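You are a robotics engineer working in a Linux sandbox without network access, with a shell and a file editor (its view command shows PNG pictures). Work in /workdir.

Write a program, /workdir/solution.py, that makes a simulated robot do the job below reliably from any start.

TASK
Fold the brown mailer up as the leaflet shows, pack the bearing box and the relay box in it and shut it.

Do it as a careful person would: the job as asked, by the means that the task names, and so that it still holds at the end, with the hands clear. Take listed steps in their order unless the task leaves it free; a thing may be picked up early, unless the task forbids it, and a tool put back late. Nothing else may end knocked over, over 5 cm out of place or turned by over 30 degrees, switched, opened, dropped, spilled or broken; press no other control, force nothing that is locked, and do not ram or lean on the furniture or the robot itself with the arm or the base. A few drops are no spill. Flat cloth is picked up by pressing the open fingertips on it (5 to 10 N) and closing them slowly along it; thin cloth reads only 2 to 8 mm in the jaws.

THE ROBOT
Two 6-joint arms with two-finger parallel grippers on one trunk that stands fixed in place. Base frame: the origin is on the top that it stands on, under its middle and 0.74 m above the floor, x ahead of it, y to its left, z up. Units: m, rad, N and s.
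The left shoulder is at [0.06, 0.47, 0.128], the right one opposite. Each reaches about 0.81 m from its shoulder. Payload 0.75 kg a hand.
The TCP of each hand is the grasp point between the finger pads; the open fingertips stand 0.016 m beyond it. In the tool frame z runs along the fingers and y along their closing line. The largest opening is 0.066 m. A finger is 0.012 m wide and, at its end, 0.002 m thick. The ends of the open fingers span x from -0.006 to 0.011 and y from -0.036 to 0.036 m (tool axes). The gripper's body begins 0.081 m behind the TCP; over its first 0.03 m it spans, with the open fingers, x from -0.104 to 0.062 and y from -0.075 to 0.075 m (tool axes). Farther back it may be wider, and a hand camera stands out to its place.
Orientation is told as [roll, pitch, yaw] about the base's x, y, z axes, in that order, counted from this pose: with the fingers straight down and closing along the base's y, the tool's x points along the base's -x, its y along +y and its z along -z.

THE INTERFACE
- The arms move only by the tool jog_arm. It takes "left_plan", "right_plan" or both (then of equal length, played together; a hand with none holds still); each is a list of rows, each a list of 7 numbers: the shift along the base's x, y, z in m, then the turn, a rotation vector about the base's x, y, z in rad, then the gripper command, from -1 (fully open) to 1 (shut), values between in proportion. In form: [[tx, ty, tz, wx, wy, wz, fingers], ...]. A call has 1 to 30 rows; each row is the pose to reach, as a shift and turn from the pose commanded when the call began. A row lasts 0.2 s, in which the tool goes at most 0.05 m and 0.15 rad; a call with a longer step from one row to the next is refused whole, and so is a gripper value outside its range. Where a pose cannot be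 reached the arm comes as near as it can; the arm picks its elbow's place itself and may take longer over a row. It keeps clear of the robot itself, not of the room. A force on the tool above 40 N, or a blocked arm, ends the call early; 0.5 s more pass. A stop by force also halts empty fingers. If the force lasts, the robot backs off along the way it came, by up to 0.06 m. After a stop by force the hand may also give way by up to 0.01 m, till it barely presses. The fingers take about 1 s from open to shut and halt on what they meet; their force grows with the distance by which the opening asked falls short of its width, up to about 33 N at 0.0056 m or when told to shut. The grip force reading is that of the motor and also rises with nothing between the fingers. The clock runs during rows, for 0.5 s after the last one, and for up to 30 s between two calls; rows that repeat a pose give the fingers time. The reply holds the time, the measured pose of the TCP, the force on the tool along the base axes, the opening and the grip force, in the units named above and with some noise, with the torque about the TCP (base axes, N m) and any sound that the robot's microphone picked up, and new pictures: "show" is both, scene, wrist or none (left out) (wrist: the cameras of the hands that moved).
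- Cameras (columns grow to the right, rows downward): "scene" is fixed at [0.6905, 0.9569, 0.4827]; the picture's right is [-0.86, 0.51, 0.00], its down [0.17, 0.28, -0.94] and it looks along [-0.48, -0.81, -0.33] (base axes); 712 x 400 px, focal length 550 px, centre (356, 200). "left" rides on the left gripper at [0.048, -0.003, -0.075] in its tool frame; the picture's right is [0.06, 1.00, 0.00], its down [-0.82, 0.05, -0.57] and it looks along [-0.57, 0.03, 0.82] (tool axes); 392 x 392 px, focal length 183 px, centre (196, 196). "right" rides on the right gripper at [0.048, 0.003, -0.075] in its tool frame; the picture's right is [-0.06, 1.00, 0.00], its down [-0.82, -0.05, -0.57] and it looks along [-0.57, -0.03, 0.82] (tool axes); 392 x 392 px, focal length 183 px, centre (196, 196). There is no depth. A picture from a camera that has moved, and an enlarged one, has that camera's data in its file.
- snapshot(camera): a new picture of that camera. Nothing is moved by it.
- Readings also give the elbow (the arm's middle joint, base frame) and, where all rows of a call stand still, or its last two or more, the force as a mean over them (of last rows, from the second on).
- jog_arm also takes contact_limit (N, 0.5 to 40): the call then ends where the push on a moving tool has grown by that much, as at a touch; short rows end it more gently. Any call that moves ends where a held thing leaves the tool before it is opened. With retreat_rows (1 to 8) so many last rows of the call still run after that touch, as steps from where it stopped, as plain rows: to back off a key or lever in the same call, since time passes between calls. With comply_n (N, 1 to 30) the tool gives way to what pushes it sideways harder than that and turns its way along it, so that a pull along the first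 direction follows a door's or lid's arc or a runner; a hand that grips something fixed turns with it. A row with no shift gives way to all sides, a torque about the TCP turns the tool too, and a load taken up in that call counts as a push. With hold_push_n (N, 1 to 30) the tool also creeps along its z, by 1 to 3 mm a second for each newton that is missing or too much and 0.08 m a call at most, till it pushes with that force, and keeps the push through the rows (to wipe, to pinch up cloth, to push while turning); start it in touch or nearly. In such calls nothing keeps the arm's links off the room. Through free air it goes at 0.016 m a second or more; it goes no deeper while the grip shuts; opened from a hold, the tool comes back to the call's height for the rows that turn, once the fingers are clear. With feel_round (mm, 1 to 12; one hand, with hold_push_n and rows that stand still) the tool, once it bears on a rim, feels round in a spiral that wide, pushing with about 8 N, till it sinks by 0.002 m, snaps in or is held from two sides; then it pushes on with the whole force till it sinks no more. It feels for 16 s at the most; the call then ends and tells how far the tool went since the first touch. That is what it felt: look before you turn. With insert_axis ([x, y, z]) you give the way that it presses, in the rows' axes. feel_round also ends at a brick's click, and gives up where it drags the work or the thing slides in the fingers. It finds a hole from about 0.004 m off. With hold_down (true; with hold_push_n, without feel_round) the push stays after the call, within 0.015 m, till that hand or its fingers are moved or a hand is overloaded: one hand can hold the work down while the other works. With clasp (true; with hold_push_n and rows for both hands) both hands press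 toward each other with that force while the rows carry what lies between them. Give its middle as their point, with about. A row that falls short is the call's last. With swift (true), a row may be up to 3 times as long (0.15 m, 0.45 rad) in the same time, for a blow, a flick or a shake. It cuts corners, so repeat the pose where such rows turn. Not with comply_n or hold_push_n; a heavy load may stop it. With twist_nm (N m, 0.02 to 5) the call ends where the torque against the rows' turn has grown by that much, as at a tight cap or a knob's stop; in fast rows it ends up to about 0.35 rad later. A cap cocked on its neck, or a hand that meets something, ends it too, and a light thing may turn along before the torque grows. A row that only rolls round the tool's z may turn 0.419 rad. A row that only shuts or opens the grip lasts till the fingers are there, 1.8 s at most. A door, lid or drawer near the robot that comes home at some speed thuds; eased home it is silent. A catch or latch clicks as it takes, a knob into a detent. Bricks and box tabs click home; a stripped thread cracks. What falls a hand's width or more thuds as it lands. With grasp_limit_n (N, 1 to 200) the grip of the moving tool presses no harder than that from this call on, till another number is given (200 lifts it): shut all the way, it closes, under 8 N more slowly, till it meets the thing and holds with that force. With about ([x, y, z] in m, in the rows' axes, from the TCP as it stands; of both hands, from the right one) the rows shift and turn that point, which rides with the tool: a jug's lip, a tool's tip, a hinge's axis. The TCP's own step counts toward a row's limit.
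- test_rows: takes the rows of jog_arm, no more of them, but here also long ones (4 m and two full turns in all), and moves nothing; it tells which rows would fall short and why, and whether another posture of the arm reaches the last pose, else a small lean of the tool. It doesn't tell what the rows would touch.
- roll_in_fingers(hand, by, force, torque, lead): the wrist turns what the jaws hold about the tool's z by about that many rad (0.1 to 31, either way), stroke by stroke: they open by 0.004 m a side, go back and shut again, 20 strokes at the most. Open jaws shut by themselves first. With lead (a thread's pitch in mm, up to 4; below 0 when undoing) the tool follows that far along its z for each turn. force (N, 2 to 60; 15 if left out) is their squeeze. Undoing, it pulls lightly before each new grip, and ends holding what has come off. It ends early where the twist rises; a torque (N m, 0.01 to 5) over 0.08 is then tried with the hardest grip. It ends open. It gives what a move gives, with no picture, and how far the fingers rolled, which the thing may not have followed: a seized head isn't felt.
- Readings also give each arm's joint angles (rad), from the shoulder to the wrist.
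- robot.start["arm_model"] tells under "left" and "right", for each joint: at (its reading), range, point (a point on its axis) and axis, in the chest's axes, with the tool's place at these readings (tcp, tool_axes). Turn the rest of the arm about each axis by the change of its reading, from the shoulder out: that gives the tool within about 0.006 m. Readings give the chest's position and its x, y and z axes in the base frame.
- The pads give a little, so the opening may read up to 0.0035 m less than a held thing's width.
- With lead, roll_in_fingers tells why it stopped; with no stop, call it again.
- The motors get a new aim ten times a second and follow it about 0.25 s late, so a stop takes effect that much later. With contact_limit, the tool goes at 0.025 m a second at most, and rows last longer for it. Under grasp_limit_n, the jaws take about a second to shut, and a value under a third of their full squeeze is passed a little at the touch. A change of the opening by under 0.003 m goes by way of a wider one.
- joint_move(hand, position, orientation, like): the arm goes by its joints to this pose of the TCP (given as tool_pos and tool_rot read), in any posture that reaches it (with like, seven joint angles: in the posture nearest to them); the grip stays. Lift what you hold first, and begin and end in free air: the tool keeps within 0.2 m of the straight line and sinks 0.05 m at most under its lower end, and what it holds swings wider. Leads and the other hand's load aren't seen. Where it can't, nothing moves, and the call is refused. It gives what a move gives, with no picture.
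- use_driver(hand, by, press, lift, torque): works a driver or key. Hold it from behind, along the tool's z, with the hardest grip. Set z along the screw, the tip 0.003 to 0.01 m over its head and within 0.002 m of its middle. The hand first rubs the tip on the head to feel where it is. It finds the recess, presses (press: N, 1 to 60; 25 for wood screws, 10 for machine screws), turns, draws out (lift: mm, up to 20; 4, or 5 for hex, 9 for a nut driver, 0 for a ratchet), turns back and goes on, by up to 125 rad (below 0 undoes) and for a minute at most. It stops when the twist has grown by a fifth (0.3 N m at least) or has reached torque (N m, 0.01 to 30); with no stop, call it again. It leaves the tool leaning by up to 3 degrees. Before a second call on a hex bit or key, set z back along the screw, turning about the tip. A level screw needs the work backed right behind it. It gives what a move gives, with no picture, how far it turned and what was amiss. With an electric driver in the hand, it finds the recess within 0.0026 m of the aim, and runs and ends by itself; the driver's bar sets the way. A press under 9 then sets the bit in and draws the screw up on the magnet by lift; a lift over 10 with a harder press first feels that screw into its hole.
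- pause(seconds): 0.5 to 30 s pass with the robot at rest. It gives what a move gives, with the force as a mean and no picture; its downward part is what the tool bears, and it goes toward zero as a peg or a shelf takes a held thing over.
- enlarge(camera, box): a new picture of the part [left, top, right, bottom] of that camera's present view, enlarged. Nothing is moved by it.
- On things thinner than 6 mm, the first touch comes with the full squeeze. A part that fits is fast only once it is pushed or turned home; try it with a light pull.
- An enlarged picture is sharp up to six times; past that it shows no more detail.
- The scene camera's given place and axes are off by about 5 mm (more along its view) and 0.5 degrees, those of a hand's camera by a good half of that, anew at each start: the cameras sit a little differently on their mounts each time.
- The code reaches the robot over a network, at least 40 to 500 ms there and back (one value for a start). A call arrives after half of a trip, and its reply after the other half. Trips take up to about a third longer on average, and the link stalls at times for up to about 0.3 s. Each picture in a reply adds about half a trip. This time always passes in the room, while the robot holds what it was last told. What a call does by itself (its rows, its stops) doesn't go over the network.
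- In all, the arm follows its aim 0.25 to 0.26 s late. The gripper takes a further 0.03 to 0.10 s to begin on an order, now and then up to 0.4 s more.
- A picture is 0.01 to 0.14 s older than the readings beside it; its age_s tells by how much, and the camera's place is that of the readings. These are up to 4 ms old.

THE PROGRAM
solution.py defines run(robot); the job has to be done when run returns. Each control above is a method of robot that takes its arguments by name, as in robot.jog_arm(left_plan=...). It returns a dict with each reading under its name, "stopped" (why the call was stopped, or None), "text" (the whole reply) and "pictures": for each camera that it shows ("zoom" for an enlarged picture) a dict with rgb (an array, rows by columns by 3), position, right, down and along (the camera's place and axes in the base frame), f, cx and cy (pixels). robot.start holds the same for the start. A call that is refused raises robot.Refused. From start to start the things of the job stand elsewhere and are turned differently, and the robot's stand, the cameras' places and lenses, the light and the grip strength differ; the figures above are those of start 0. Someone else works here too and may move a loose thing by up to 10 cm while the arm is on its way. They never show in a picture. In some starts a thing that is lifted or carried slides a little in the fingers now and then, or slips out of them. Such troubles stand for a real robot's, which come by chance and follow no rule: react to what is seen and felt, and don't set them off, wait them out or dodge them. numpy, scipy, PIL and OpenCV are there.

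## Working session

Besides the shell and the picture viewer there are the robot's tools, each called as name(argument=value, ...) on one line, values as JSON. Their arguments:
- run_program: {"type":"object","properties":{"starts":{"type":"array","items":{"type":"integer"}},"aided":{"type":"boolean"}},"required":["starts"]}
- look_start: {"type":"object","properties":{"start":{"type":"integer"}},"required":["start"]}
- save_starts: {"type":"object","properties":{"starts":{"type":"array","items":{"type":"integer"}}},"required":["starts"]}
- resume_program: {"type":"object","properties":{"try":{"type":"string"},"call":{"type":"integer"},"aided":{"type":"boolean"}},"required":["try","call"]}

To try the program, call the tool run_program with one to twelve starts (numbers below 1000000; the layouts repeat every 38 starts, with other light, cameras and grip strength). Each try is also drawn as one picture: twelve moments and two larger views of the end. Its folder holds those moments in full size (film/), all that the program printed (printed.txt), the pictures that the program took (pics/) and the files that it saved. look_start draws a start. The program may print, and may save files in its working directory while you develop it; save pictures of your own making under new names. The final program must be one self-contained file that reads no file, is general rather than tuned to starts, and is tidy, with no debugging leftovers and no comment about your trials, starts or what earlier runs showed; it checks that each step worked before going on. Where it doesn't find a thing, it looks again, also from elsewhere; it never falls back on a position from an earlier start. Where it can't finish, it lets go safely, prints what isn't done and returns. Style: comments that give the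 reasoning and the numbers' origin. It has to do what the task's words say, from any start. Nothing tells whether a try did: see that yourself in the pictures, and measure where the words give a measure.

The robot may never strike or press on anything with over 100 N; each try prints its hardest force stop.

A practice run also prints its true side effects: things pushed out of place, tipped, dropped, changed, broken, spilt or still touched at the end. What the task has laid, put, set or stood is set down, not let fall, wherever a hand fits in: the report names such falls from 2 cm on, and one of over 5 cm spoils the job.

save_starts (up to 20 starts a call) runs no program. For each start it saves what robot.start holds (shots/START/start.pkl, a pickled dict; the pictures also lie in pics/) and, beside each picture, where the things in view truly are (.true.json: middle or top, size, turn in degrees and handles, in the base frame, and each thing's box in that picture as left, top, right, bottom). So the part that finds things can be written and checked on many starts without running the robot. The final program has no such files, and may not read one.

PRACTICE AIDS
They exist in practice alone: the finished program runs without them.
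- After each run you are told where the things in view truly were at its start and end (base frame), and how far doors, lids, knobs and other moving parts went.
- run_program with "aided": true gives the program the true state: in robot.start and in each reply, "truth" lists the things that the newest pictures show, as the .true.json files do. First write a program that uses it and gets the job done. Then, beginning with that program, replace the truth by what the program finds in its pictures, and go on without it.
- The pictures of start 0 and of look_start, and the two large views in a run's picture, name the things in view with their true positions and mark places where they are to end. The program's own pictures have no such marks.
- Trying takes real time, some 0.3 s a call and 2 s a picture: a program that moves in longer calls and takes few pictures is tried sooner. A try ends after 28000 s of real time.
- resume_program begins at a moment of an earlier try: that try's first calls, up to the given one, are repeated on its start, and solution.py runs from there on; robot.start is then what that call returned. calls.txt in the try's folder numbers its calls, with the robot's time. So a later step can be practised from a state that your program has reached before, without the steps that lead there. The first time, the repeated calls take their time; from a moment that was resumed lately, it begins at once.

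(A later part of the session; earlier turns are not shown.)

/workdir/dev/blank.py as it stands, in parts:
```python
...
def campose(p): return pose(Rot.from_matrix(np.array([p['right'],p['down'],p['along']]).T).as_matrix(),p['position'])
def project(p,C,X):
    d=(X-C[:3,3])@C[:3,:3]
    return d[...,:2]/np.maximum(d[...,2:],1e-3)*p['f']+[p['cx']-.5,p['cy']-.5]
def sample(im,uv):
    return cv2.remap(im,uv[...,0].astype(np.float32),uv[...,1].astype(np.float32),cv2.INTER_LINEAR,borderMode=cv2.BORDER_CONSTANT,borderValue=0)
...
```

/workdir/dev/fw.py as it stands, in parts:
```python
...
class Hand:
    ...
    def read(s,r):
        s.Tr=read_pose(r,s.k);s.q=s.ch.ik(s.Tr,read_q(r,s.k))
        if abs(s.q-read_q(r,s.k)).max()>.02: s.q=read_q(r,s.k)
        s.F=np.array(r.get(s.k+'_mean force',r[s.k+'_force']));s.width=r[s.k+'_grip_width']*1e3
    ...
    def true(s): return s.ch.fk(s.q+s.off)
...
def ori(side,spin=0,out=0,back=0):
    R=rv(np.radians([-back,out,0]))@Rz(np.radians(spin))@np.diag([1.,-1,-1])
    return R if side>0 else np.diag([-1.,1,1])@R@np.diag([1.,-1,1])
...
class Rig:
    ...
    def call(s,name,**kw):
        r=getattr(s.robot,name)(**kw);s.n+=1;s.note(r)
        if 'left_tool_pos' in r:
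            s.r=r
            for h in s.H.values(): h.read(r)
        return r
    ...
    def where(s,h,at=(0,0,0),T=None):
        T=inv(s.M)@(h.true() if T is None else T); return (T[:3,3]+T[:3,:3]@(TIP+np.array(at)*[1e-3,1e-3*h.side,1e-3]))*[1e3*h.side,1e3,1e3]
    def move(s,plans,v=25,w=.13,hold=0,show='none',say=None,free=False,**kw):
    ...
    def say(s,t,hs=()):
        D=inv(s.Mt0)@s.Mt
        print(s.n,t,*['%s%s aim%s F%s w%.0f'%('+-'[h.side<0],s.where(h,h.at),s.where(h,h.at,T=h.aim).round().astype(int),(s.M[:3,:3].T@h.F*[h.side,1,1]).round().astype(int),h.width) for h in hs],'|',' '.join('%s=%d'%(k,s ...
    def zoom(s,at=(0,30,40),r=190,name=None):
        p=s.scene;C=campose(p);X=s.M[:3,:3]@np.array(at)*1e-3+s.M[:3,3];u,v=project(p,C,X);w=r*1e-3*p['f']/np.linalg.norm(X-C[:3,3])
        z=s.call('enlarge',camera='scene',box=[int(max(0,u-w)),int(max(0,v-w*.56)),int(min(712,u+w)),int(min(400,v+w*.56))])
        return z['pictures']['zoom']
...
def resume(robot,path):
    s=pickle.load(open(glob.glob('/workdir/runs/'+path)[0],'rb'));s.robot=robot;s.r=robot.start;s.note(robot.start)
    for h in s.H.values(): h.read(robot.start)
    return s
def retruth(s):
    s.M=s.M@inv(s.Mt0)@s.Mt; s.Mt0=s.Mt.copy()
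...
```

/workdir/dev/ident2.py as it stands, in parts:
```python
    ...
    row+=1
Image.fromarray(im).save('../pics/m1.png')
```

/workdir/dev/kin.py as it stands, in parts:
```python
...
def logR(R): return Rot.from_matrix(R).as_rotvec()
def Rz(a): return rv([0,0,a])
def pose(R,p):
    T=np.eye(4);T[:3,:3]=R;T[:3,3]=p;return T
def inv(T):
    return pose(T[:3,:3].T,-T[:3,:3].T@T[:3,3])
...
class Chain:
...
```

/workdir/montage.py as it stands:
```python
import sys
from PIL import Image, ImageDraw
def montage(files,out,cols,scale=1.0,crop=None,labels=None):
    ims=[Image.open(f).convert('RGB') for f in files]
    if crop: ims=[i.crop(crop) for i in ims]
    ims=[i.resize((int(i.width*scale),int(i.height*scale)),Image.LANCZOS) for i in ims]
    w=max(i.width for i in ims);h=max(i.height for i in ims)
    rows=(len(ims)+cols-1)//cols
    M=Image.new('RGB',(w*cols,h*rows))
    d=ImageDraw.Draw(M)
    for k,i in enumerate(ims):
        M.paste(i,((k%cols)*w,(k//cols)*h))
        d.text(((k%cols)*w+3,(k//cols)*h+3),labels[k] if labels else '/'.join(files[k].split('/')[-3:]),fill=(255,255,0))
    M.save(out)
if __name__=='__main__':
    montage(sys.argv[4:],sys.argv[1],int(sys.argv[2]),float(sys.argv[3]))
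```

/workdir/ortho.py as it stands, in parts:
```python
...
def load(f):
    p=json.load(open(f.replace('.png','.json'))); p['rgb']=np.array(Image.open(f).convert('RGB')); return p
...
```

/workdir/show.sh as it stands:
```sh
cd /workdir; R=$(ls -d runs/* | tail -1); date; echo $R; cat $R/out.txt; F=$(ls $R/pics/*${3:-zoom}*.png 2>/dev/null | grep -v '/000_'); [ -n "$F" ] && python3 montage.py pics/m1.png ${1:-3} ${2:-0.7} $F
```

View /workdir/pics/m1.png

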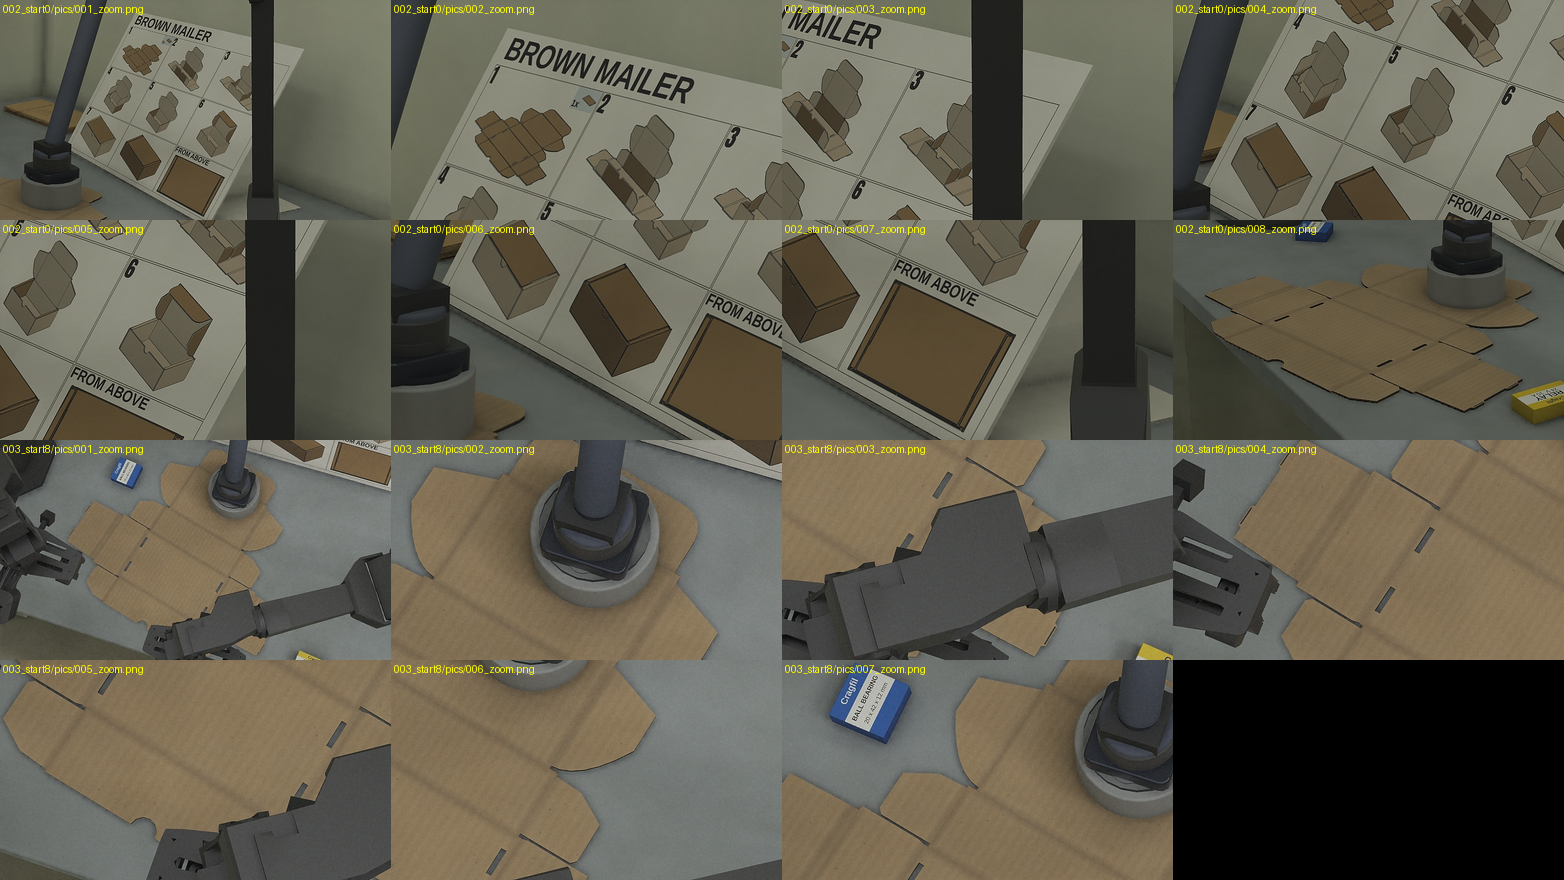

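```bash
cd /workdir; cat > dev/lay.py <<'E'
from blank import *
import pickle,json
def layouts():
    L=[]
    for s in range(20):
        st=pickle.load(open('/workdir/shots/%d/start.pkl'%s,'rb'));T={}
        for c in('left','right','scene'):
            for t in json.load(open('/workdir/shots/%d/pics/000_%s.true.json'%(s,c)))['things']: T[t['name']]=t
        m=T['brown mailer'];M=pose(Rz(np.radians(m['yaw'])),[*m['centre'][:2],0]);L.append((st,T,M))
    return L
if __name__=='__main__':
  for s,(st,T,M) in enumerate(layouts()):
    f=lambda p:((inv(M)@np.r_[p[:2],0,1])[:2]*1e3).round().astype(int).tolist()
    sh=sorted(f(Chain(st,k).pt[0]) for k in('left','right'))
    p=st['pictures']['scene']
    print(s,'yaw',T['brown mailer']['yaw'],T['brown mailer']['size'][:2],'pole',f([0,0]),'sh',*sh,'bear',f(T['bearing box']['centre']),'relay',f(T['relay box']['centre']),'cam',f(p['position']),round(p['position'][2],2))
E
cd dev; python3 lay.py; cd ..; python3 montage.py pics/m1.png 2 1 shots/{5,14,7,8}/pics/000_scene.png
```

```text
0 yaw 105.0 [0.186, 0.108] pole [22, 188] sh [-447, 251] [461, 8] bear [-292, 209] relay [271, 17] cam [768, -727] 0.48
1 yaw 75.0 [0.186, 0.108] pole [-71, 215] sh [-510, 35] [398, 279] bear [-295, 22] relay [219, 113] cam [765, -221] 0.34
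2 yaw 99.0 [0.186, 0.108] pole [29, 157] sh [-445, 172] [484, 25] bear [-228, 168] relay [214, 102] cam [712, -767] 0.47
3 yaw 65.0 [0.186, 0.108] pole [-87, 135] sh [-488, -119] [364, 279] bear [-361, -112] relay [203, 173] cam [765, 36] 0.35
4 yaw 63.0 [0.186, 0.108] pole [-75, 219] sh [-466, -48] [372, 379] bear [-243, 92] relay [266, 191] cam [1141, -197] 0.48
5 yaw -95.0 [0.186, 0.108] pole [7, -142] sh [-466, -123] [470, -41] bear [-272, 67] relay [238, 114] cam [588, -400] 0.48
6 yaw 107.0 [0.186, 0.108] pole [45, 217] sh [-423, 297] [477, 23] bear [-178, 137] relay [284, 130] cam [457, -638] 0.4
7 yaw 91.0 [0.186, 0.108] pole [53, 237] sh [-418, 185] [522, 169] bear [-245, 138] relay [321, 144] cam [670, -369] 0.46
8 yaw 77.0 [0.186, 0.108] pole [14, 203] sh [-431, 39] [485, 251] bear [-192, 129] relay [315, -12] cam [280, -202] 1.35
9 yaw 53.0 [0.186, 0.108] pole [-93, 153] sh [-432, -178] [319, 388] bear [-232, -84] relay [115, 317] cam [1145, 259] 0.34
10 yaw 66.0 [0.186, 0.108] pole [-48, 227] sh [-453, -19] [406, 364] bear [-310, -51] relay [198, 193] cam [1047, 293] 0.6
11 yaw 68.0 [0.186, 0.108] pole [-120, 201] sh [-533, -31] [338, 321] bear [-310, -204] relay [308, 156] cam [905, -59] 0.34
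12 yaw 106.0 [0.186, 0.108] pole [80, 227] sh [-389, 299] [515, 40] bear [-176, 213] relay [222, 112] cam [625, -332] 0.48
13 yaw 61.0 [0.186, 0.108] pole [-63, 200] sh [-444, -81] [377, 375] bear [-247, -15] relay [120, 299] cam [776, 166] 0.37
14 yaw -96.0 [0.186, 0.108] pole [30, -121] sh [-444, -110] [491, -12] bear [-197, 107] relay [236, 93] cam [755, -721] 0.56
15 yaw 90.0 [0.186, 0.108] pole [23, 168] sh [-447, 108] [493, 108] bear [-162, 137] relay [208, 119] cam [551, -500] 0.45
16 yaw 66.0 [0.186, 0.108] pole [-57, 233] sh [-462, -13] [397, 370] bear [-312, 17] relay [139, 308] cam [1111, -84] 0.47
17 yaw 78.0 [0.186, 0.108] pole [-20, 245] sh [-468, 89] [452, 284] bear [-209, 141] relay [194, 158] cam [702, -322] 0.41
18 yaw 103.0 [0.186, 0.108] pole [13, 132] sh [-458, 180] [458, -32] bear [-188, 179] relay [331, 53] cam [899, -853] 0.49
19 yaw 96.0 [0.186, 0.108] pole [-23, 186] sh [-496, 176] [439, 78] bear [-245, 178] relay [201, 114] cam [-620, -508] 0.35
```

View /workdir/pics/m1.png

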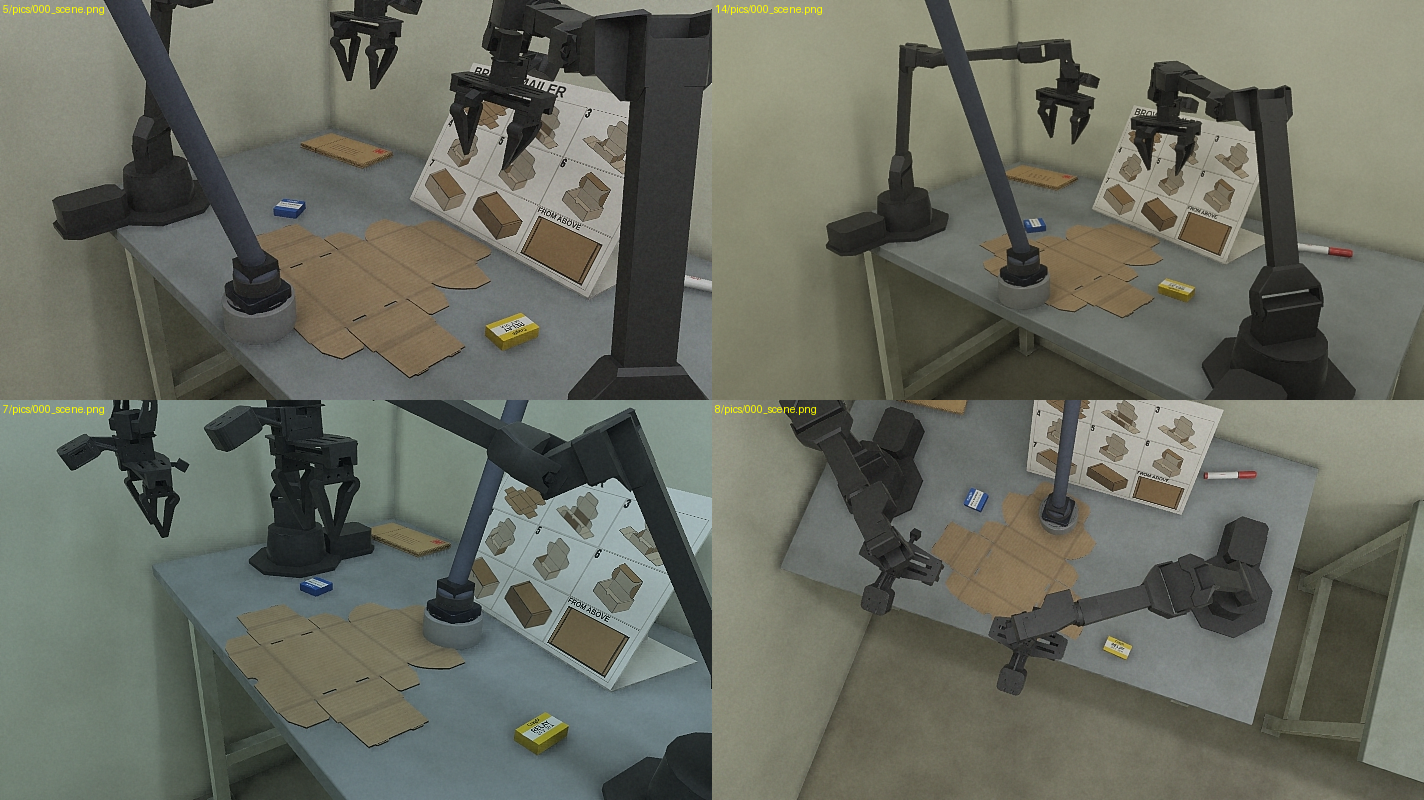

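```bash
cd /workdir; cat > solution.py <<'E'
import sys; sys.path.insert(0,'/workdir/dev')
from fw import *
def run(robot):
    sys.stdout=open('out.txt','w',buffering=1)
    g=resume(robot,'008_start15/state_cal*');P,N=g.P,g.N
    def rows(h,W):
        return [[*(C[:3,3]-h.cmd[:3,3]),*logR(C[:3,:3]@h.cmd[:3,:3].T),1.] for C in [g.T(h,*w)[0] for w in W]]
    g.move({P:[(170,0,100,0,10,0,0)],N:[(200,-30,100,0,0,0,0)]})
    D=[]
    for o in[(0,0,0),(0,30,0),(90,0,0),(90,30,0),(-80,20,0),(45,20,20),(0,25,-35),(0,25,35),(140,20,0)]:
        for z in(10,100):
            for a,b in(((220,168),(20,168)),((23,-30),(23,170)),((170,20),(23,168))):
                W=[(*p,z,*o) for p in np.linspace(a,b,29)]
                W=[(200,0,z,*o)]+W
                r=robot.test_rows(**{P.k+'_plan':rows(P,W)});D.append(('pole',[g.T(P,*w)[0] for w in W],None,r))
    print(D[0][-1]);print(D[1][-1]['text'])
    for o,o2 in[((0,0,0),(0,0,0)),((0,30,0),(0,30,0)),((90,0,0),(90,0,0)),((90,25,0),(90,25,0)),((90,10,0),(0,30,0)),((0,10,0),(90,30,0)),((-70,10,0),(90,30,0)),((140,10,0),(140,10,0)),((45,10,0),(-45,20,0)),((0,25,-35),(0,20,0))]:
        for dy in(0,60):
            W=[(x,-30-dy,60,*o) for x in np.linspace(170,-20,30)];V=[(x,-30,60,*o2) for x in np.linspace(170,-20,30)]
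            r=robot.test_rows(**{P.k+'_plan':rows(P,W),N.k+'_plan':rows(N,V)});D.append(('two',[g.T(P,*w)[0] for w in W],[g.T(N,*w)[0] for w in V],r))
    print(D[-1][-1]['text'],D[-4][-1]['text'])
    pickle.dump(D,open('probe.pkl','wb'))
E
```

```text
(no output)
```

resume_program(try="008_start15", call=7, aided=true)

```text
start 15: the program ran to its end; ended at 24 s after 75 calls; force stops 0; side effects: none; picture: runs/016_start15/film.png
truly, at the start (base frame, m): brown mailer middle [0.168, -0.023, 0.002], turned 90.0 degrees; bearing box middle [0.031, -0.185, 0.008], turned 96.0 degrees; brown mailer inside top [0.164, -0.023, 0.003], turned 90.0 degrees; relay box middle [0.049, 0.185, 0.009], turned -166.0 degrees; brown mailer right front ear middle [0.25, 0.09, 0.002], turned to -0.0 degrees (shut 90.0, open 0.0); brown mailer front wall middle [0.251, -0.023, 0.002], turned to 0.0 degrees (shut 90.0, open 0.0); brown mailer left front ear middle [0.249, -0.137, 0.002], turned to -0.0 degrees (shut 90.0, open 0.0); brown mailer right outer wall middle [0.168, 0.1, 0.002], turned to -0.0 degrees (shut 90.0, open 0.0); brown mailer right wall top middle [0.168, 0.133, 0.002], turned to 0.0 degrees (shut 90.0, open 0.0); brown mailer left inner wall middle [0.167, -0.211, 0.002], turned to 0.0 degrees (shut 90.0, open 0.0); brown mailer right inner wall middle [0.168, 0.165, 0.002], turned to 0.0 degrees (shut 90.0, open 0.0); brown mailer left wall top middle [0.167, -0.179, 0.002], turned to 0.0 degrees (shut 90.0, open 0.0); brown mailer left outer wall middle [0.167, -0.146, 0.002], turned to -0.0 degrees (shut 90.0, open 0.0); brown mailer right back ear middle [0.086, 0.091, 0.002], turned to 0.0 degrees (shut 90.0, open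 0.0); brown mailer back wall middle [0.084, -0.023, 0.002], turned to -0.0 degrees (shut 90.0, open 0.0); brown mailer left back ear middle [0.085, -0.137, 0.002], turned to 0.0 degrees (shut 90.0, open 0.0)
truly, at the end (base frame, m): brown mailer middle [0.168, -0.023, 0.002], turned 90.0 degrees; bearing box middle [0.031, -0.185, 0.008], turned 96.0 degrees; brown mailer inside top [0.164, -0.023, 0.003], turned 90.0 degrees; relay box middle [0.049, 0.185, 0.009], turned -166.0 degrees; brown mailer right wall top middle [0.168, 0.133, 0.002], turned to 0.0 degrees (shut 90.0, open 0.0); brown mailer right inner wall middle [0.168, 0.165, 0.002], turned to 0.0 degrees (shut 90.0, open 0.0); brown mailer left inner wall middle [0.167, -0.211, 0.002], turned to 0.0 degrees (shut 90.0, open 0.0); brown mailer right outer wall middle [0.168, 0.1, 0.002], turned to -0.0 degrees (shut 90.0, open 0.0); brown mailer left wall top middle [0.167, -0.179, 0.002], turned to 0.0 degrees (shut 90.0, open 0.0); brown mailer left outer wall middle [0.167, -0.146, 0.002], turned to -0.0 degrees (shut 90.0, open 0.0); brown mailer right front ear middle [0.25, 0.09, 0.002], turned to -0.0 degrees (shut 90.0, open 0.0); brown mailer left front ear middle [0.249, -0.137, 0.002], turned to -0.0 degrees (shut 90.0, open 0.0); brown mailer right back ear middle [0.086, 0.091, 0.002], turned to 0.0 degrees (shut 90.0, open 0.0); brown mailer left back ear middle [0.085, -0.137, 0.002], turned to 0.0 degrees (shut 90.0, open 0.0); brown mailer right lid wing middle [0.002, 0.081, 0.002], turned to 0.0 degrees (shut 90.0, open 0.0); brown mailer front wall middle [0.251, -0.023, 0.002], turned to 0.0 degrees (shut 90.0, open 0.0)
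truly, parts that move: brown mailer right front ear turns from 90 (shut) to 0 (open) degrees: -0 at the start, -0 to -0 on the way, -0 at the end; brown mailer front wall turns from 90 (shut) to 0 (open) degrees: 0 at the start, 0 to 0 on the way, 0 at the end; brown mailer left front ear turns from 90 (shut) to 0 (open) degrees: -0 at the start, -0 to -0 on the way, -0 at the end; brown mailer right outer wall turns from 90 (shut) to 0 (open) degrees: -0 at the start, -0 to -0 on the way, -0 at the end; brown mailer right wall top turns from 90 (shut) to 0 (open) degrees: 0 at the start, 0 to 0 on the way, 0 at the end; brown mailer left inner wall turns from 90 (shut) to 0 (open) degrees: 0 at the start, 0 to 0 on the way, 0 at the end; brown mailer right inner wall turns from 90 (shut) to 0 (open) degrees: 0 at the start, 0 to 0 on the way, 0 at the end; brown mailer left wall top turns from 90 (shut) to 0 (open) degrees: 0 at the start, 0 to 0 on the way, 0 at the end
```

```bash
cd /workdir; sh show.sh | cut -c1-900 | head -40
```

```text
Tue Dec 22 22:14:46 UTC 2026
runs/016_start15
{'stopped': None, 'text': "left hand would fall short: row 12, 13, 14, 15, 16, 17, 18, 19, 20, 21, 22, 23, 24, 25, 26, 27, 28, 29, 30 (row 12: the arm would meet the robot's body; short by 0.009 m and 0.0 rad; no clear posture reaches the last pose from here)", 'left hand would fall short': "row 12, 13, 14, 15, 16, 17, 18, 19, 20, 21, 22, 23, 24, 25, 26, 27, 28, 29, 30 (row 12: the arm would meet the robot's body; short by 0.009 m and 0.0 rad; no clear posture reaches the last pose from here)", 'truth': [{'name': 'brown mailer', 'centre': [0.168, -0.023, 0.002], 'size': [0.186, 0.108, 0.003], 'yaw': 90.0, 'tilt': 0, 'foot_top_z': [0.0, 0.003]}, {'name': 'bearing box', 'centre': [0.031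, -0.185, 0.008], 'size': [0.048, 0.048, 0.016], 'yaw': 96.0, 'tilt': 0, 'foot_top_z': [0.0, 0.016]}, {'name': 'brown mailer inside', 'top': [0.164, -0.023, 0.003], 'size': [0.142, 0.081], 'yaw': 90.0}, {'na
left hand would fall short: row 16, 17, 18, 19, 20, 21, 22, 23, 24, 25, 26, 27, 28, 29, 30 (row 16: the arm would meet the robot's body; short by 0.006 m and 0.0 rad; no clear posture reaches the last pose from here)
every row is in reach every row is in reach
```

```bash
cd /workdir/dev; cat > probe1.py <<'E'
from fw import *
import re
D=pickle.load(open('../runs/016_start15/probe.pkl','rb'))
g=pickle.load(open(glob.glob('../runs/008_start15/state_cal*')[0],'rb'))
O=[(0,0,0),(0,30,0),(90,0,0),(90,30,0),(-80,20,0),(45,20,20),(0,25,-35),(0,25,35),(140,20,0)]
for i,(k,W,V,r) in enumerate(D):
    m=re.search(r'\(row (\d+): ([^;]*); short by ([\d.]+)',r['text'])
    if k=='pole':
        if i%6==0: print('\n',O[i//6],end=' ')
        if m: n=int(m[1])-1;p=g.where(g.P,T=W[n]);print('%s%d'%('' if 'body' in m[2] else '['+m[2][:25]+']',np.hypot(p[0]-23,p[1]-168)+1e3*float(m[3])),end=' ')
        else: print('ok',end=' ')
    else: print(r['text'][:30] if not m else m[0],end=' | ')
E
python3 probe1.py
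```

```text
 (0, 0, 0) 134 104 81 120 67 61 
 (0, 30, 0) 54 75 63 25 32 35 
 (90, 0, 0) 96 81 77 87 50 42 
 (90, 30, 0) 51 72 61 22 35 33 
 (-80, 20, 0) 61 116 69 26 86 33 
 (45, 20, 20) 60 131 80 32 92 74 
 (0, 25, -35) 54 56 56 26 30 36 
 (0, 25, 35) 53 176 101 54 127 100 
 (140, 20, 0) 59 80 62 32 34 37 (row 17: the arm would meet the other arm; short by 0.004 | every row is in reach | every row is in reach | every row is in reach | every row is in reach | (row 23: the arm would meet the other arm; short by 0.005 | every row is in reach | every row is in reach | every row is in reach | every row is in reach | every row is in reach | every row is in reach | every row is in reach | (row 29: the arm would meet the other arm; short by 0.005 | every row is in reach | every row is in reach | every row is in reach | every row is in reach | every row is in reach | every row is in reach | 
```

```bash
cd /workdir; python3 - <<'E'
s=open('dev/fw.py').read()
s=s.replace("R=rv(np.radians([-back,out,0]))@","R=rv(np.radians([-back,0,0]))@rv(np.radians([0,out,0]))@")
s+='''
def S(a): return np.sin(np.radians(a))
def C_(a): return np.cos(np.radians(a))
def wall(sy,a,x,r,out,gap,dz=0,dy=0,lean=None):
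    return (x,sy*(54+r*C_(a))+dy,1.5+r*S(a)+dz,0,out,sy*(90-a) if lean is None else lean,gap)
'''
open('dev/fw.py','w').write(s)
E
cat > solution.py <<'E'
import sys; sys.path.insert(0,'/workdir/dev')
from fw import *
def run(robot):
    sys.stdout=open('out.txt','w',buffering=1)
    g=resume(robot,'015_start15/state_fup*');P,N=g.P,g.N
    # push the blank back on the table a bit, with the wall in the jaws
    g.move({N:[(0,33,30,0,20,0,36),(150,0,90,0,20,0,36)],P:[(180,-60,90,0,10,0,0)]*5+[wall(-1,80,35,80,25,50)]})
    g.retruth()
    g.move({P:[wall(-1,80,35,22,25,50)]},say='over')
    g.move({P:[wall(-1,80,35,22,25,0)]},hold=3,say='grip')
    a0=80
    for t in(0.5,10,25):
        g.move({P:[wall(-1,a,35,22,25,0,dz=-2) for a in np.linspace(a0,135,8)]},say='135')
        if t<1: g.zoom((0,-30,30),150)
        g.call('pause',seconds=t);g.say('held')
        g.move({P:[wall(-1,a,35,22,25,0) for a in np.linspace(135,85,6)]+[wall(-1,85,35,22,25,50)]},hold=2,say='open')
        a0=85
        g.move({P:[wall(-1,85,35,22,25,0)]},hold=3)
    g.move({P:[wall(-1,65,35,22,25,0,dz=25)]},say='lift')
    g.zoom((0,30,30),220)
    g.move({P:[wall(-1,45,35,22,25,0,dz=10)]},say='tilt')
    g.zoom((0,30,30),220)
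E
```

```text
(no output)
```

resume_program(try="015_start15", call=33, aided=true)

```text
start 15: the program ran to its end; ended at 152 s after 20 calls; force stops 0; side effects: spares mailer front is still touched; picture: runs/017_start15/film.png
truly, at the start (base frame, m): brown mailer middle [0.168, -0.023, 0.002], turned 90.0 degrees; bearing box middle [0.031, -0.185, 0.008], turned 96.0 degrees; brown mailer inside top [0.164, -0.023, 0.003], turned 90.0 degrees; relay box middle [0.049, 0.185, 0.009], turned -166.0 degrees; brown mailer right front ear middle [0.25, 0.09, 0.002], turned to -0.0 degrees (shut 90.0, open 0.0); brown mailer front wall middle [0.251, -0.023, 0.002], turned to 0.0 degrees (shut 90.0, open 0.0); brown mailer left front ear middle [0.249, -0.137, 0.002], turned to -0.0 degrees (shut 90.0, open 0.0); brown mailer right outer wall middle [0.168, 0.1, 0.002], turned to -0.0 degrees (shut 90.0, open 0.0); brown mailer right wall top middle [0.168, 0.133, 0.002], turned to 0.0 degrees (shut 90.0, open 0.0); brown mailer left inner wall middle [0.167, -0.211, 0.002], turned to 0.0 degrees (shut 90.0, open 0.0); brown mailer right inner wall middle [0.168, 0.165, 0.002], turned to 0.0 degrees (shut 90.0, open 0.0); brown mailer left wall top middle [0.167, -0.179, 0.002], turned to 0.0 degrees (shut 90.0, open 0.0); brown mailer left outer wall middle [0.167, -0.146, 0.002], turned to -0.0 degrees (shut 90.0, open 0.0); brown mailer right back ear middle [0.086, 0.091, 0.002], turned to 0.0 degrees (shut 90.0, open 0.0); brown mailer back wall middle [0.084, -0.023, 0.002], turned to -0.0 degrees (shut 90.0, open 0.0); brown mailer left back ear middle [0.085, -0.137, 0.002], turned to 0.0 degrees (shut 90.0, open 0.0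)
truly, at the end (base frame, m): brown mailer middle [0.202, -0.007, 0.012], turned 93.0 degrees; bearing box middle [0.031, -0.185, 0.008], turned 96.0 degrees; brown mailer inside top [0.198, -0.007, 0.014], turned 93.0 degrees; relay box middle [0.049, 0.185, 0.009], turned -166.0 degrees; brown mailer front wall middle [0.277, -0.003, 0.032], turned to 46.3 degrees (shut 90.0, open 0.0); brown mailer right front ear middle [0.272, 0.11, 0.03], turned to -5.2 degrees (shut 90.0, open 0.0); brown mailer left wall top middle [0.209, -0.162, 0.013], turned to 0.6 degrees (shut 90.0, open 0.0); brown mailer left inner wall middle [0.21, -0.195, 0.013], turned to -0.0 degrees (shut 90.0, open 0.0); brown mailer left outer wall middle [0.207, -0.129, 0.013], turned to 0.3 degrees (shut 90.0, open 0.0); brown mailer left front ear middle [0.282, -0.117, 0.03], turned to -5.2 degrees (shut 90.0, open 0.0); brown mailer right outer wall middle [0.197, 0.116, 0.012], turned to 0.1 degrees (shut 90.0, open 0.0); brown mailer left back ear middle [0.125, -0.124, 0.014], turned to 0.3 degrees (shut 90.0, open 0.0); brown mailer right wall top middle [0.195, 0.149, 0.012], turned to 0.5 degrees (shut 90.0, open 0.0); brown mailer back wall middle [0.118, -0.01, 0.014], turned to 0.0 degrees (shut 90.0, open 0.0); brown mailer right inner wall middle [0.194, 0.181, 0.012], turned to -0.0 degrees (shut 90.0, open 0.0); brown mailer right back ear middle [0.115, 0.103, 0.013], turned to 0.2 degrees (shut 90.0, open 0.0)
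truly, parts that move: brown mailer right front ear turns from 90 (shut) to 0 (open) degrees: -0 at the start, -15.9 to 0.1 on the way, -5.2 at the end; brown mailer front wall turns from 90 (shut) to 0 (open) degrees: 0 at the start, 0 to 142.9 on the way, 46.3 at the end; brown mailer left front ear turns from 90 (shut) to 0 (open) degrees: -0 at the start, -15.9 to 0.1 on the way, -5.2 at the end; brown mailer right outer wall turns from 90 (shut) to 0 (open) degrees: -0 at the start, -0 to 0.3 on the way, 0.1 at the end; brown mailer right wall top turns from 90 (shut) to 0 (open) degrees: 0 at the start, 0 to 0.6 on the way, 0.5 at the end; brown mailer left inner wall turns from 90 (shut) to 0 (open) degrees: 0 at the start, 0 to 0 on the way, -0 at the end; brown mailer right inner wall turns from 90 (shut) to 0 (open) degrees: 0 at the start, 0 to 0 on the way, -0 at the end; brown mailer left wall top turns from 90 (shut) to 0 (open) degrees: 0 at the start, 0 to 0.8 on the way, 0.6 at the end
```

```bash
cd /workdir; sh show.sh 3 0.7
```

```text
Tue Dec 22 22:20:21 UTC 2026
runs/017_start15
35 over +[ 35.5 -58.1  25.6] aim[ 35 -58  23] F[-2 -3  5] w50 | fear+=-5 fear-=-5 front=80 | M [0 0] 0 t0
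36 grip +[ 35.2 -56.9  25.1] aim[ 35 -58  23] F[-2 -2  5] w2 | fear+=-5 fear-=-5 front=79 | M [0 0] 0 t0
37 135 +[ 35.  -37.4  19.3] aim[ 35 -38  15] F[ 1 -1  5] w2 | fear+=-5 fear-=-5 front=134 | M [0 0] 1 t0
39 held | fear+=-5 fear-=-5 front=134 | M [0 0] 1 t0
40 open +[ 35.8 -57.1  25.1] aim[ 35 -56  23] F[7 4 1] w50 | fear+=-5 fear-=-5 front=80 | M [ 2 -2] 0 t0
42 135 +[ 34.2 -38.5  19.6] aim[ 35 -38  15] F[-3  0  6] w2 | fear+=-5 fear-=-5 front=134 | M [ 0 -2] 1 t0
43 held | fear+=-5 fear-=-5 front=134 | M [ 0 -1] 1 t0
44 open +[ 35.6 -55.9  25.3] aim[ 35 -56  23] F[9 5 1] w50 | fear+=-5 fear-=-5 front=80 | M [ 3 -3] 0 t0
46 135 +[ 34.4 -38.3  19.6] aim[ 35 -38  15] F[-2  0  7] w2 | fear+=-5 fear-=-5 front=134 | M [ 2 -1] 1 t0
47 held | fear+=-5 fear-=-5 front=135 | M [ 2 -1] 1 t0
48 open +[ 34.5 -56.2  26. ] aim[ 35 -56  23] F[8 5 1] w50 | fear+=-5 fear-=-5 front=80 | M [ 4 -2] 0 t0
50 lift +[ 36.2 -64.8  48.7] aim[ 35 -63  46] F[11  7  0] w2 | fear+=-5 fear-=-5 front=60 | M [ 6 -2] 0 t4
52 tilt +[ 36.  -71.6  29.9] aim[ 35 -70  27] F[11 10  2] w2 | fear+=-5 fear-=-5 front=46 | M [ 7 -2] 0 t1
```

View /workdir/pics/m1.png

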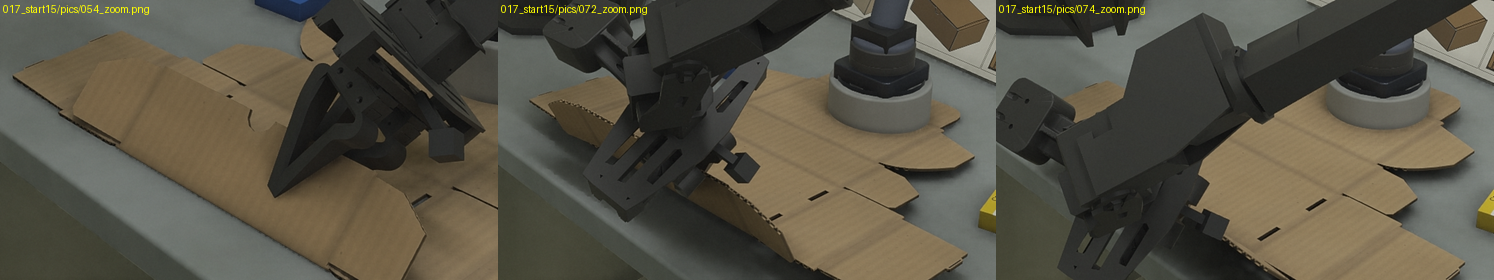

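```bash
cd /workdir; cat > solution.py <<'E'
import sys; sys.path.insert(0,'/workdir/dev')
from fw import *
def run(robot):
    sys.stdout=open('out.txt','w',buffering=1)
    g=resume(robot,'015_start15/state_fup*');P,N=g.P,g.N
    g.move({N:[(0,33,30,0,20,0,36),(150,0,90,0,20,0,36)],P:[(180,-60,90,0,10,0,0)]*5+[wall(-1,80,35,80,25,50)]})
    g.retruth()
    g.move({P:[wall(-1,80,35,22,25,50)]},say='over')
    g.move({P:[wall(-1,80,35,22,25,0)]},hold=3,say='grip')
    g.zoom((23,204,15),90)
    for a,dz in((70,25),(65,50),(65,80),(50,80),(50,110)):
        r=g.move({P:[wall(-1,a,35,22,25,0,dz=dz)]},say='lift')
        print([(t['name'][13:],t['centre'][2],t.get('now')) for t in r['truth'] if 'centre' in t and any(k in t['name'] for k in('lid','flap','back wall'))])
        g.zoom((23,170,35),150)
E
```

```text
(no output)
```

resume_program(try="015_start15", call=33, aided=true)

```text
start 15: the program ran to its end; ended at 86 s after 14 calls; force stops 0; side effects: spares mailer front is still touched; spares mailer lid is still touched; spares mailer left roll is still touched; picture: runs/018_start15/film.png
truly, at the start (base frame, m): brown mailer middle [0.168, -0.023, 0.002], turned 90.0 degrees; bearing box middle [0.031, -0.185, 0.008], turned 96.0 degrees; brown mailer inside top [0.164, -0.023, 0.003], turned 90.0 degrees; relay box middle [0.049, 0.185, 0.009], turned -166.0 degrees; brown mailer right front ear middle [0.25, 0.09, 0.002], turned to -0.0 degrees (shut 90.0, open 0.0); brown mailer front wall middle [0.251, -0.023, 0.002], turned to 0.0 degrees (shut 90.0, open 0.0); brown mailer left front ear middle [0.249, -0.137, 0.002], turned to -0.0 degrees (shut 90.0, open 0.0); brown mailer right outer wall middle [0.168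, 0.1, 0.002], turned to -0.0 degrees (shut 90.0, open 0.0); brown mailer right wall top middle [0.168, 0.133, 0.002], turned to 0.0 degrees (shut 90.0, open 0.0); brown mailer left inner wall middle [0.167, -0.211, 0.002], turned to 0.0 degrees (shut 90.0, open 0.0); brown mailer right inner wall middle [0.168, 0.165, 0.002], turned to 0.0 degrees (shut 90.0, open 0.0); brown mailer left wall top middle [0.167, -0.179, 0.002], turned to 0.0 degrees (shut 90.0, open 0.0); brown mailer left outer wall middle [0.167, -0.146, 0.002], turned to -0.0 degrees (shut 90.0, open 0.0); brown mailer right back ear middle [0.086, 0.091, 0.002], turned to 0.0 degrees (shut 90.0, open 0.0); brown mailer back wall middle [0.084, -0.023, 0.002], turned to -0.0 degrees (shut 90.0, open 0.0); brown mailer left back ear middle [0.085, -0.137, 0.002], turned to 0.0 degrees (shut 90.0, open 0.0)
truly, at the end (base frame, m): brown mailer middle [0.206, -0.01, 0.086], turned 93.0 degrees; bearing box middle [0.031, -0.185, 0.008], turned 96.0 degrees; brown mailer inside top [0.202, -0.011, 0.085], turned 93.0 degrees; relay box middle [0.049, 0.185, 0.009], turned -166.0 degrees; brown mailer left wall top middle [0.214, -0.166, 0.082], turned to 0.7 degrees (shut 90.0, open 0.0); brown mailer left outer wall middle [0.212, -0.133, 0.083], turned to -1.5 degrees (shut 90.0, open 0.0); brown mailer front wall middle [0.275, -0.008, 0.128], turned to 27.8 degrees (shut 90.0, open 0.0); brown mailer left inner wall middle [0.216, -0.198, 0.081], turned to -0.0 degrees (shut 90.0, open 0.0); brown mailer right front ear middle [0.27, 0.106, 0.128], turned to -5.2 degrees (shut 90.0, open 0.0); brown mailer left front ear middle [0.281, -0.121, 0.125], turned to -5.2 degrees (shut 90.0, open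 0.0); brown mailer left back ear middle [0.135, -0.127, 0.053], turned to 0.3 degrees (shut 90.0, open 0.0); brown mailer right outer wall middle [0.2, 0.113, 0.087], turned to -0.0 degrees (shut 90.0, open 0.0); brown mailer right wall top middle [0.199, 0.145, 0.088], turned to 0.5 degrees (shut 90.0, open 0.0); brown mailer right inner wall middle [0.197, 0.178, 0.088], turned to -0.0 degrees (shut 90.0, open 0.0); brown mailer left lid wing middle [0.055, -0.12, 0.027], turned to 0.1 degrees (shut 90.0, open 0.0); brown mailer back wall middle [0.129, -0.014, 0.054], turned to 0.9 degrees (shut 90.0, open 0.0)
truly, parts that move: brown mailer right front ear turns from 90 (shut) to 0 (open) degrees: -0 at the start, -5.2 to -0 on the way, -5.2 at the end; brown mailer front wall turns from 90 (shut) to 0 (open) degrees: 0 at the start, 0 to 80 on the way, 27.8 at the end; brown mailer left front ear turns from 90 (shut) to 0 (open) degrees: -0 at the start, -5.2 to -0 on the way, -5.2 at the end; brown mailer right outer wall turns from 90 (shut) to 0 (open) degrees: -0 at the start, -0 to 0.1 on the way, -0 at the end; brown mailer right wall top turns from 90 (shut) to 0 (open) degrees: 0 at the start, 0 to 0.5 on the way, 0.5 at the end; brown mailer left inner wall turns from 90 (shut) to 0 (open) degrees: 0 at the start, 0 to 0 on the way, -0 at the end; brown mailer right inner wall turns from 90 (shut) to 0 (open) degrees: 0 at the start, 0 to 0 on the way, -0 at the end; brown mailer left wall top turns from 90 (shut) to 0 (open) degrees: 0 at the start, 0 to 0.7 on the way, 0.7 at the end
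```

```bash
cd /workdir; sh show.sh 3 0.7
```

```text
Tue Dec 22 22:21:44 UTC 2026
runs/018_start15
35 over +[ 35.3 -57.9  26.1] aim[ 35 -58  23] F[-2 -1  6] w50 | fear+=-5 fear-=-5 front=80 | M [0 0] 0 t0
36 grip +[ 35.9 -56.8  24. ] aim[ 35 -58  23] F[1 0 4] w2 | fear+=-5 fear-=-5 front=79 | M [0 0] 0 t0
38 lift +[ 36.2 -62.4  49.5] aim[ 35 -62  47] F[11  8  0] w2 | fear+=-5 fear-=-5 front=65 | M [ 1 -3] 0 t5
[('back wall', 0.017, -0.0)]
40 lift +[ 36.3 -65.4  73. ] aim[ 35 -63  71] F[10  7 -2] w2 | fear+=-5 fear-=-5 front=56 | M [ 1 -5] 0 t9
[('back wall', 0.031, -0.0)]
42 lift +[ 37.  -63.4  98.3] aim[ 35 -63 101] F[-1  0 -8] w2 | fear+=-5 fear-=-5 front=51 | M [ 2 -3] 0 t13
[('back wall', 0.045, -0.0)]
44 lift +[ 36.9 -69.2 101.2] aim[ 35 -68  98] F[11 11 -1] w2 | fear+=-5 fear-=-5 front=36 | M [ 2 -5] 0 t15
[('back wall', 0.048, -0.4), ('left lid wing', 0.027, 0.1)]
46 lift +[ 36.5 -67.9 124.2] aim[ 35 -68 128] F[-1 -1 -9] w2 | fear+=-5 fear-=-5 front=27 outer-=-1 | M [ 3 -6] 0 t22
[('left lid wing', 0.027, 0.1), ('back wall', 0.054, 0.9)]
```

View /workdir/pics/m1.png

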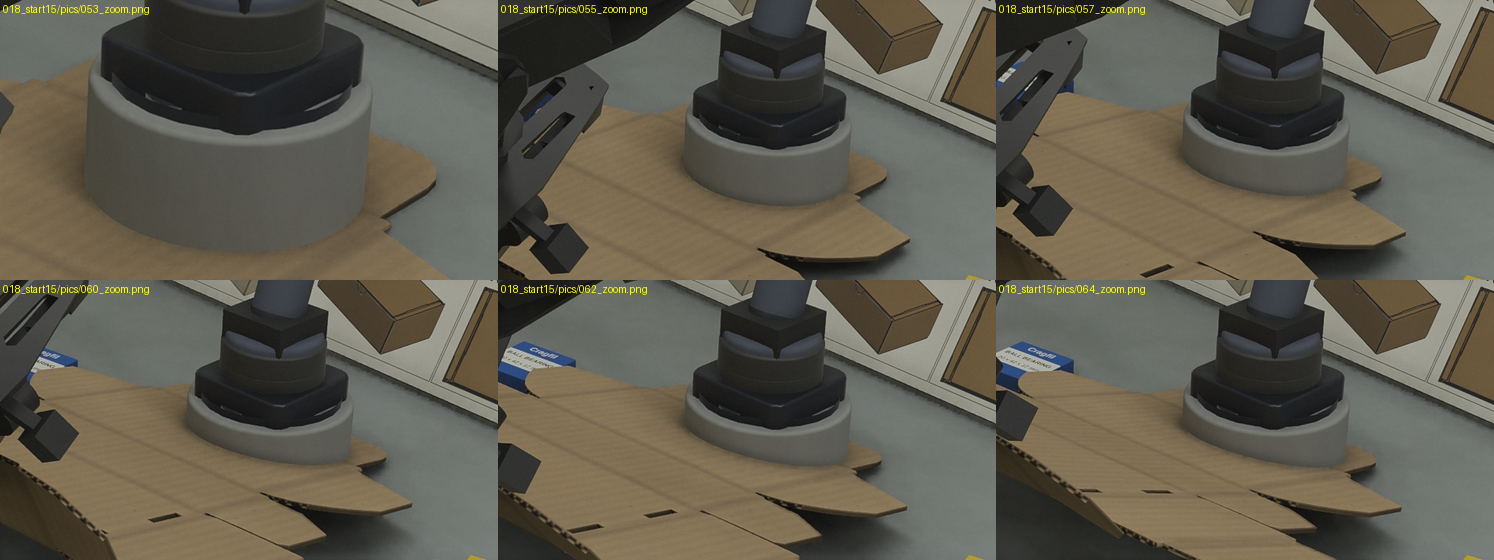

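```bash
cd /workdir/dev; cat > lay2.py <<'E'
from lay import *
ims=[]
for s,(st,T,M) in enumerate(layouts()):
    p=st['pictures']['scene'];k=3.2
    x,y=np.meshgrid(np.arange(-620,620,k),np.arange(480,-360,-k))
    X=np.stack([x,y,0*x],-1)*1e-3@M[:3,:3].T+M[:3,3]
    im=np.clip(sample(p['rgb'],project(p,campose(p),X))*1.4,0,255).astype(np.uint8)
    f=lambda q:tuple(((((inv(M)@np.r_[q[:2],0,1])[:2]*1e3)-[-620,480])/[k,-k]).astype(int).tolist())
    for q in([0,0],[.06,.47],[.06,-.47]): cv2.circle(im,f(q),10,(255,0,0),1)
    cv2.putText(im,str(s),(4,20),0,.7,(255,255,0),2);ims.append(im)
cv2.imwrite('../pics/m1.png',np.vstack([np.hstack(ims[i:i+4]) for i in range(0,20,4)])[...,::-1])
E
python3 lay2.py
```

```text
(no output)
```

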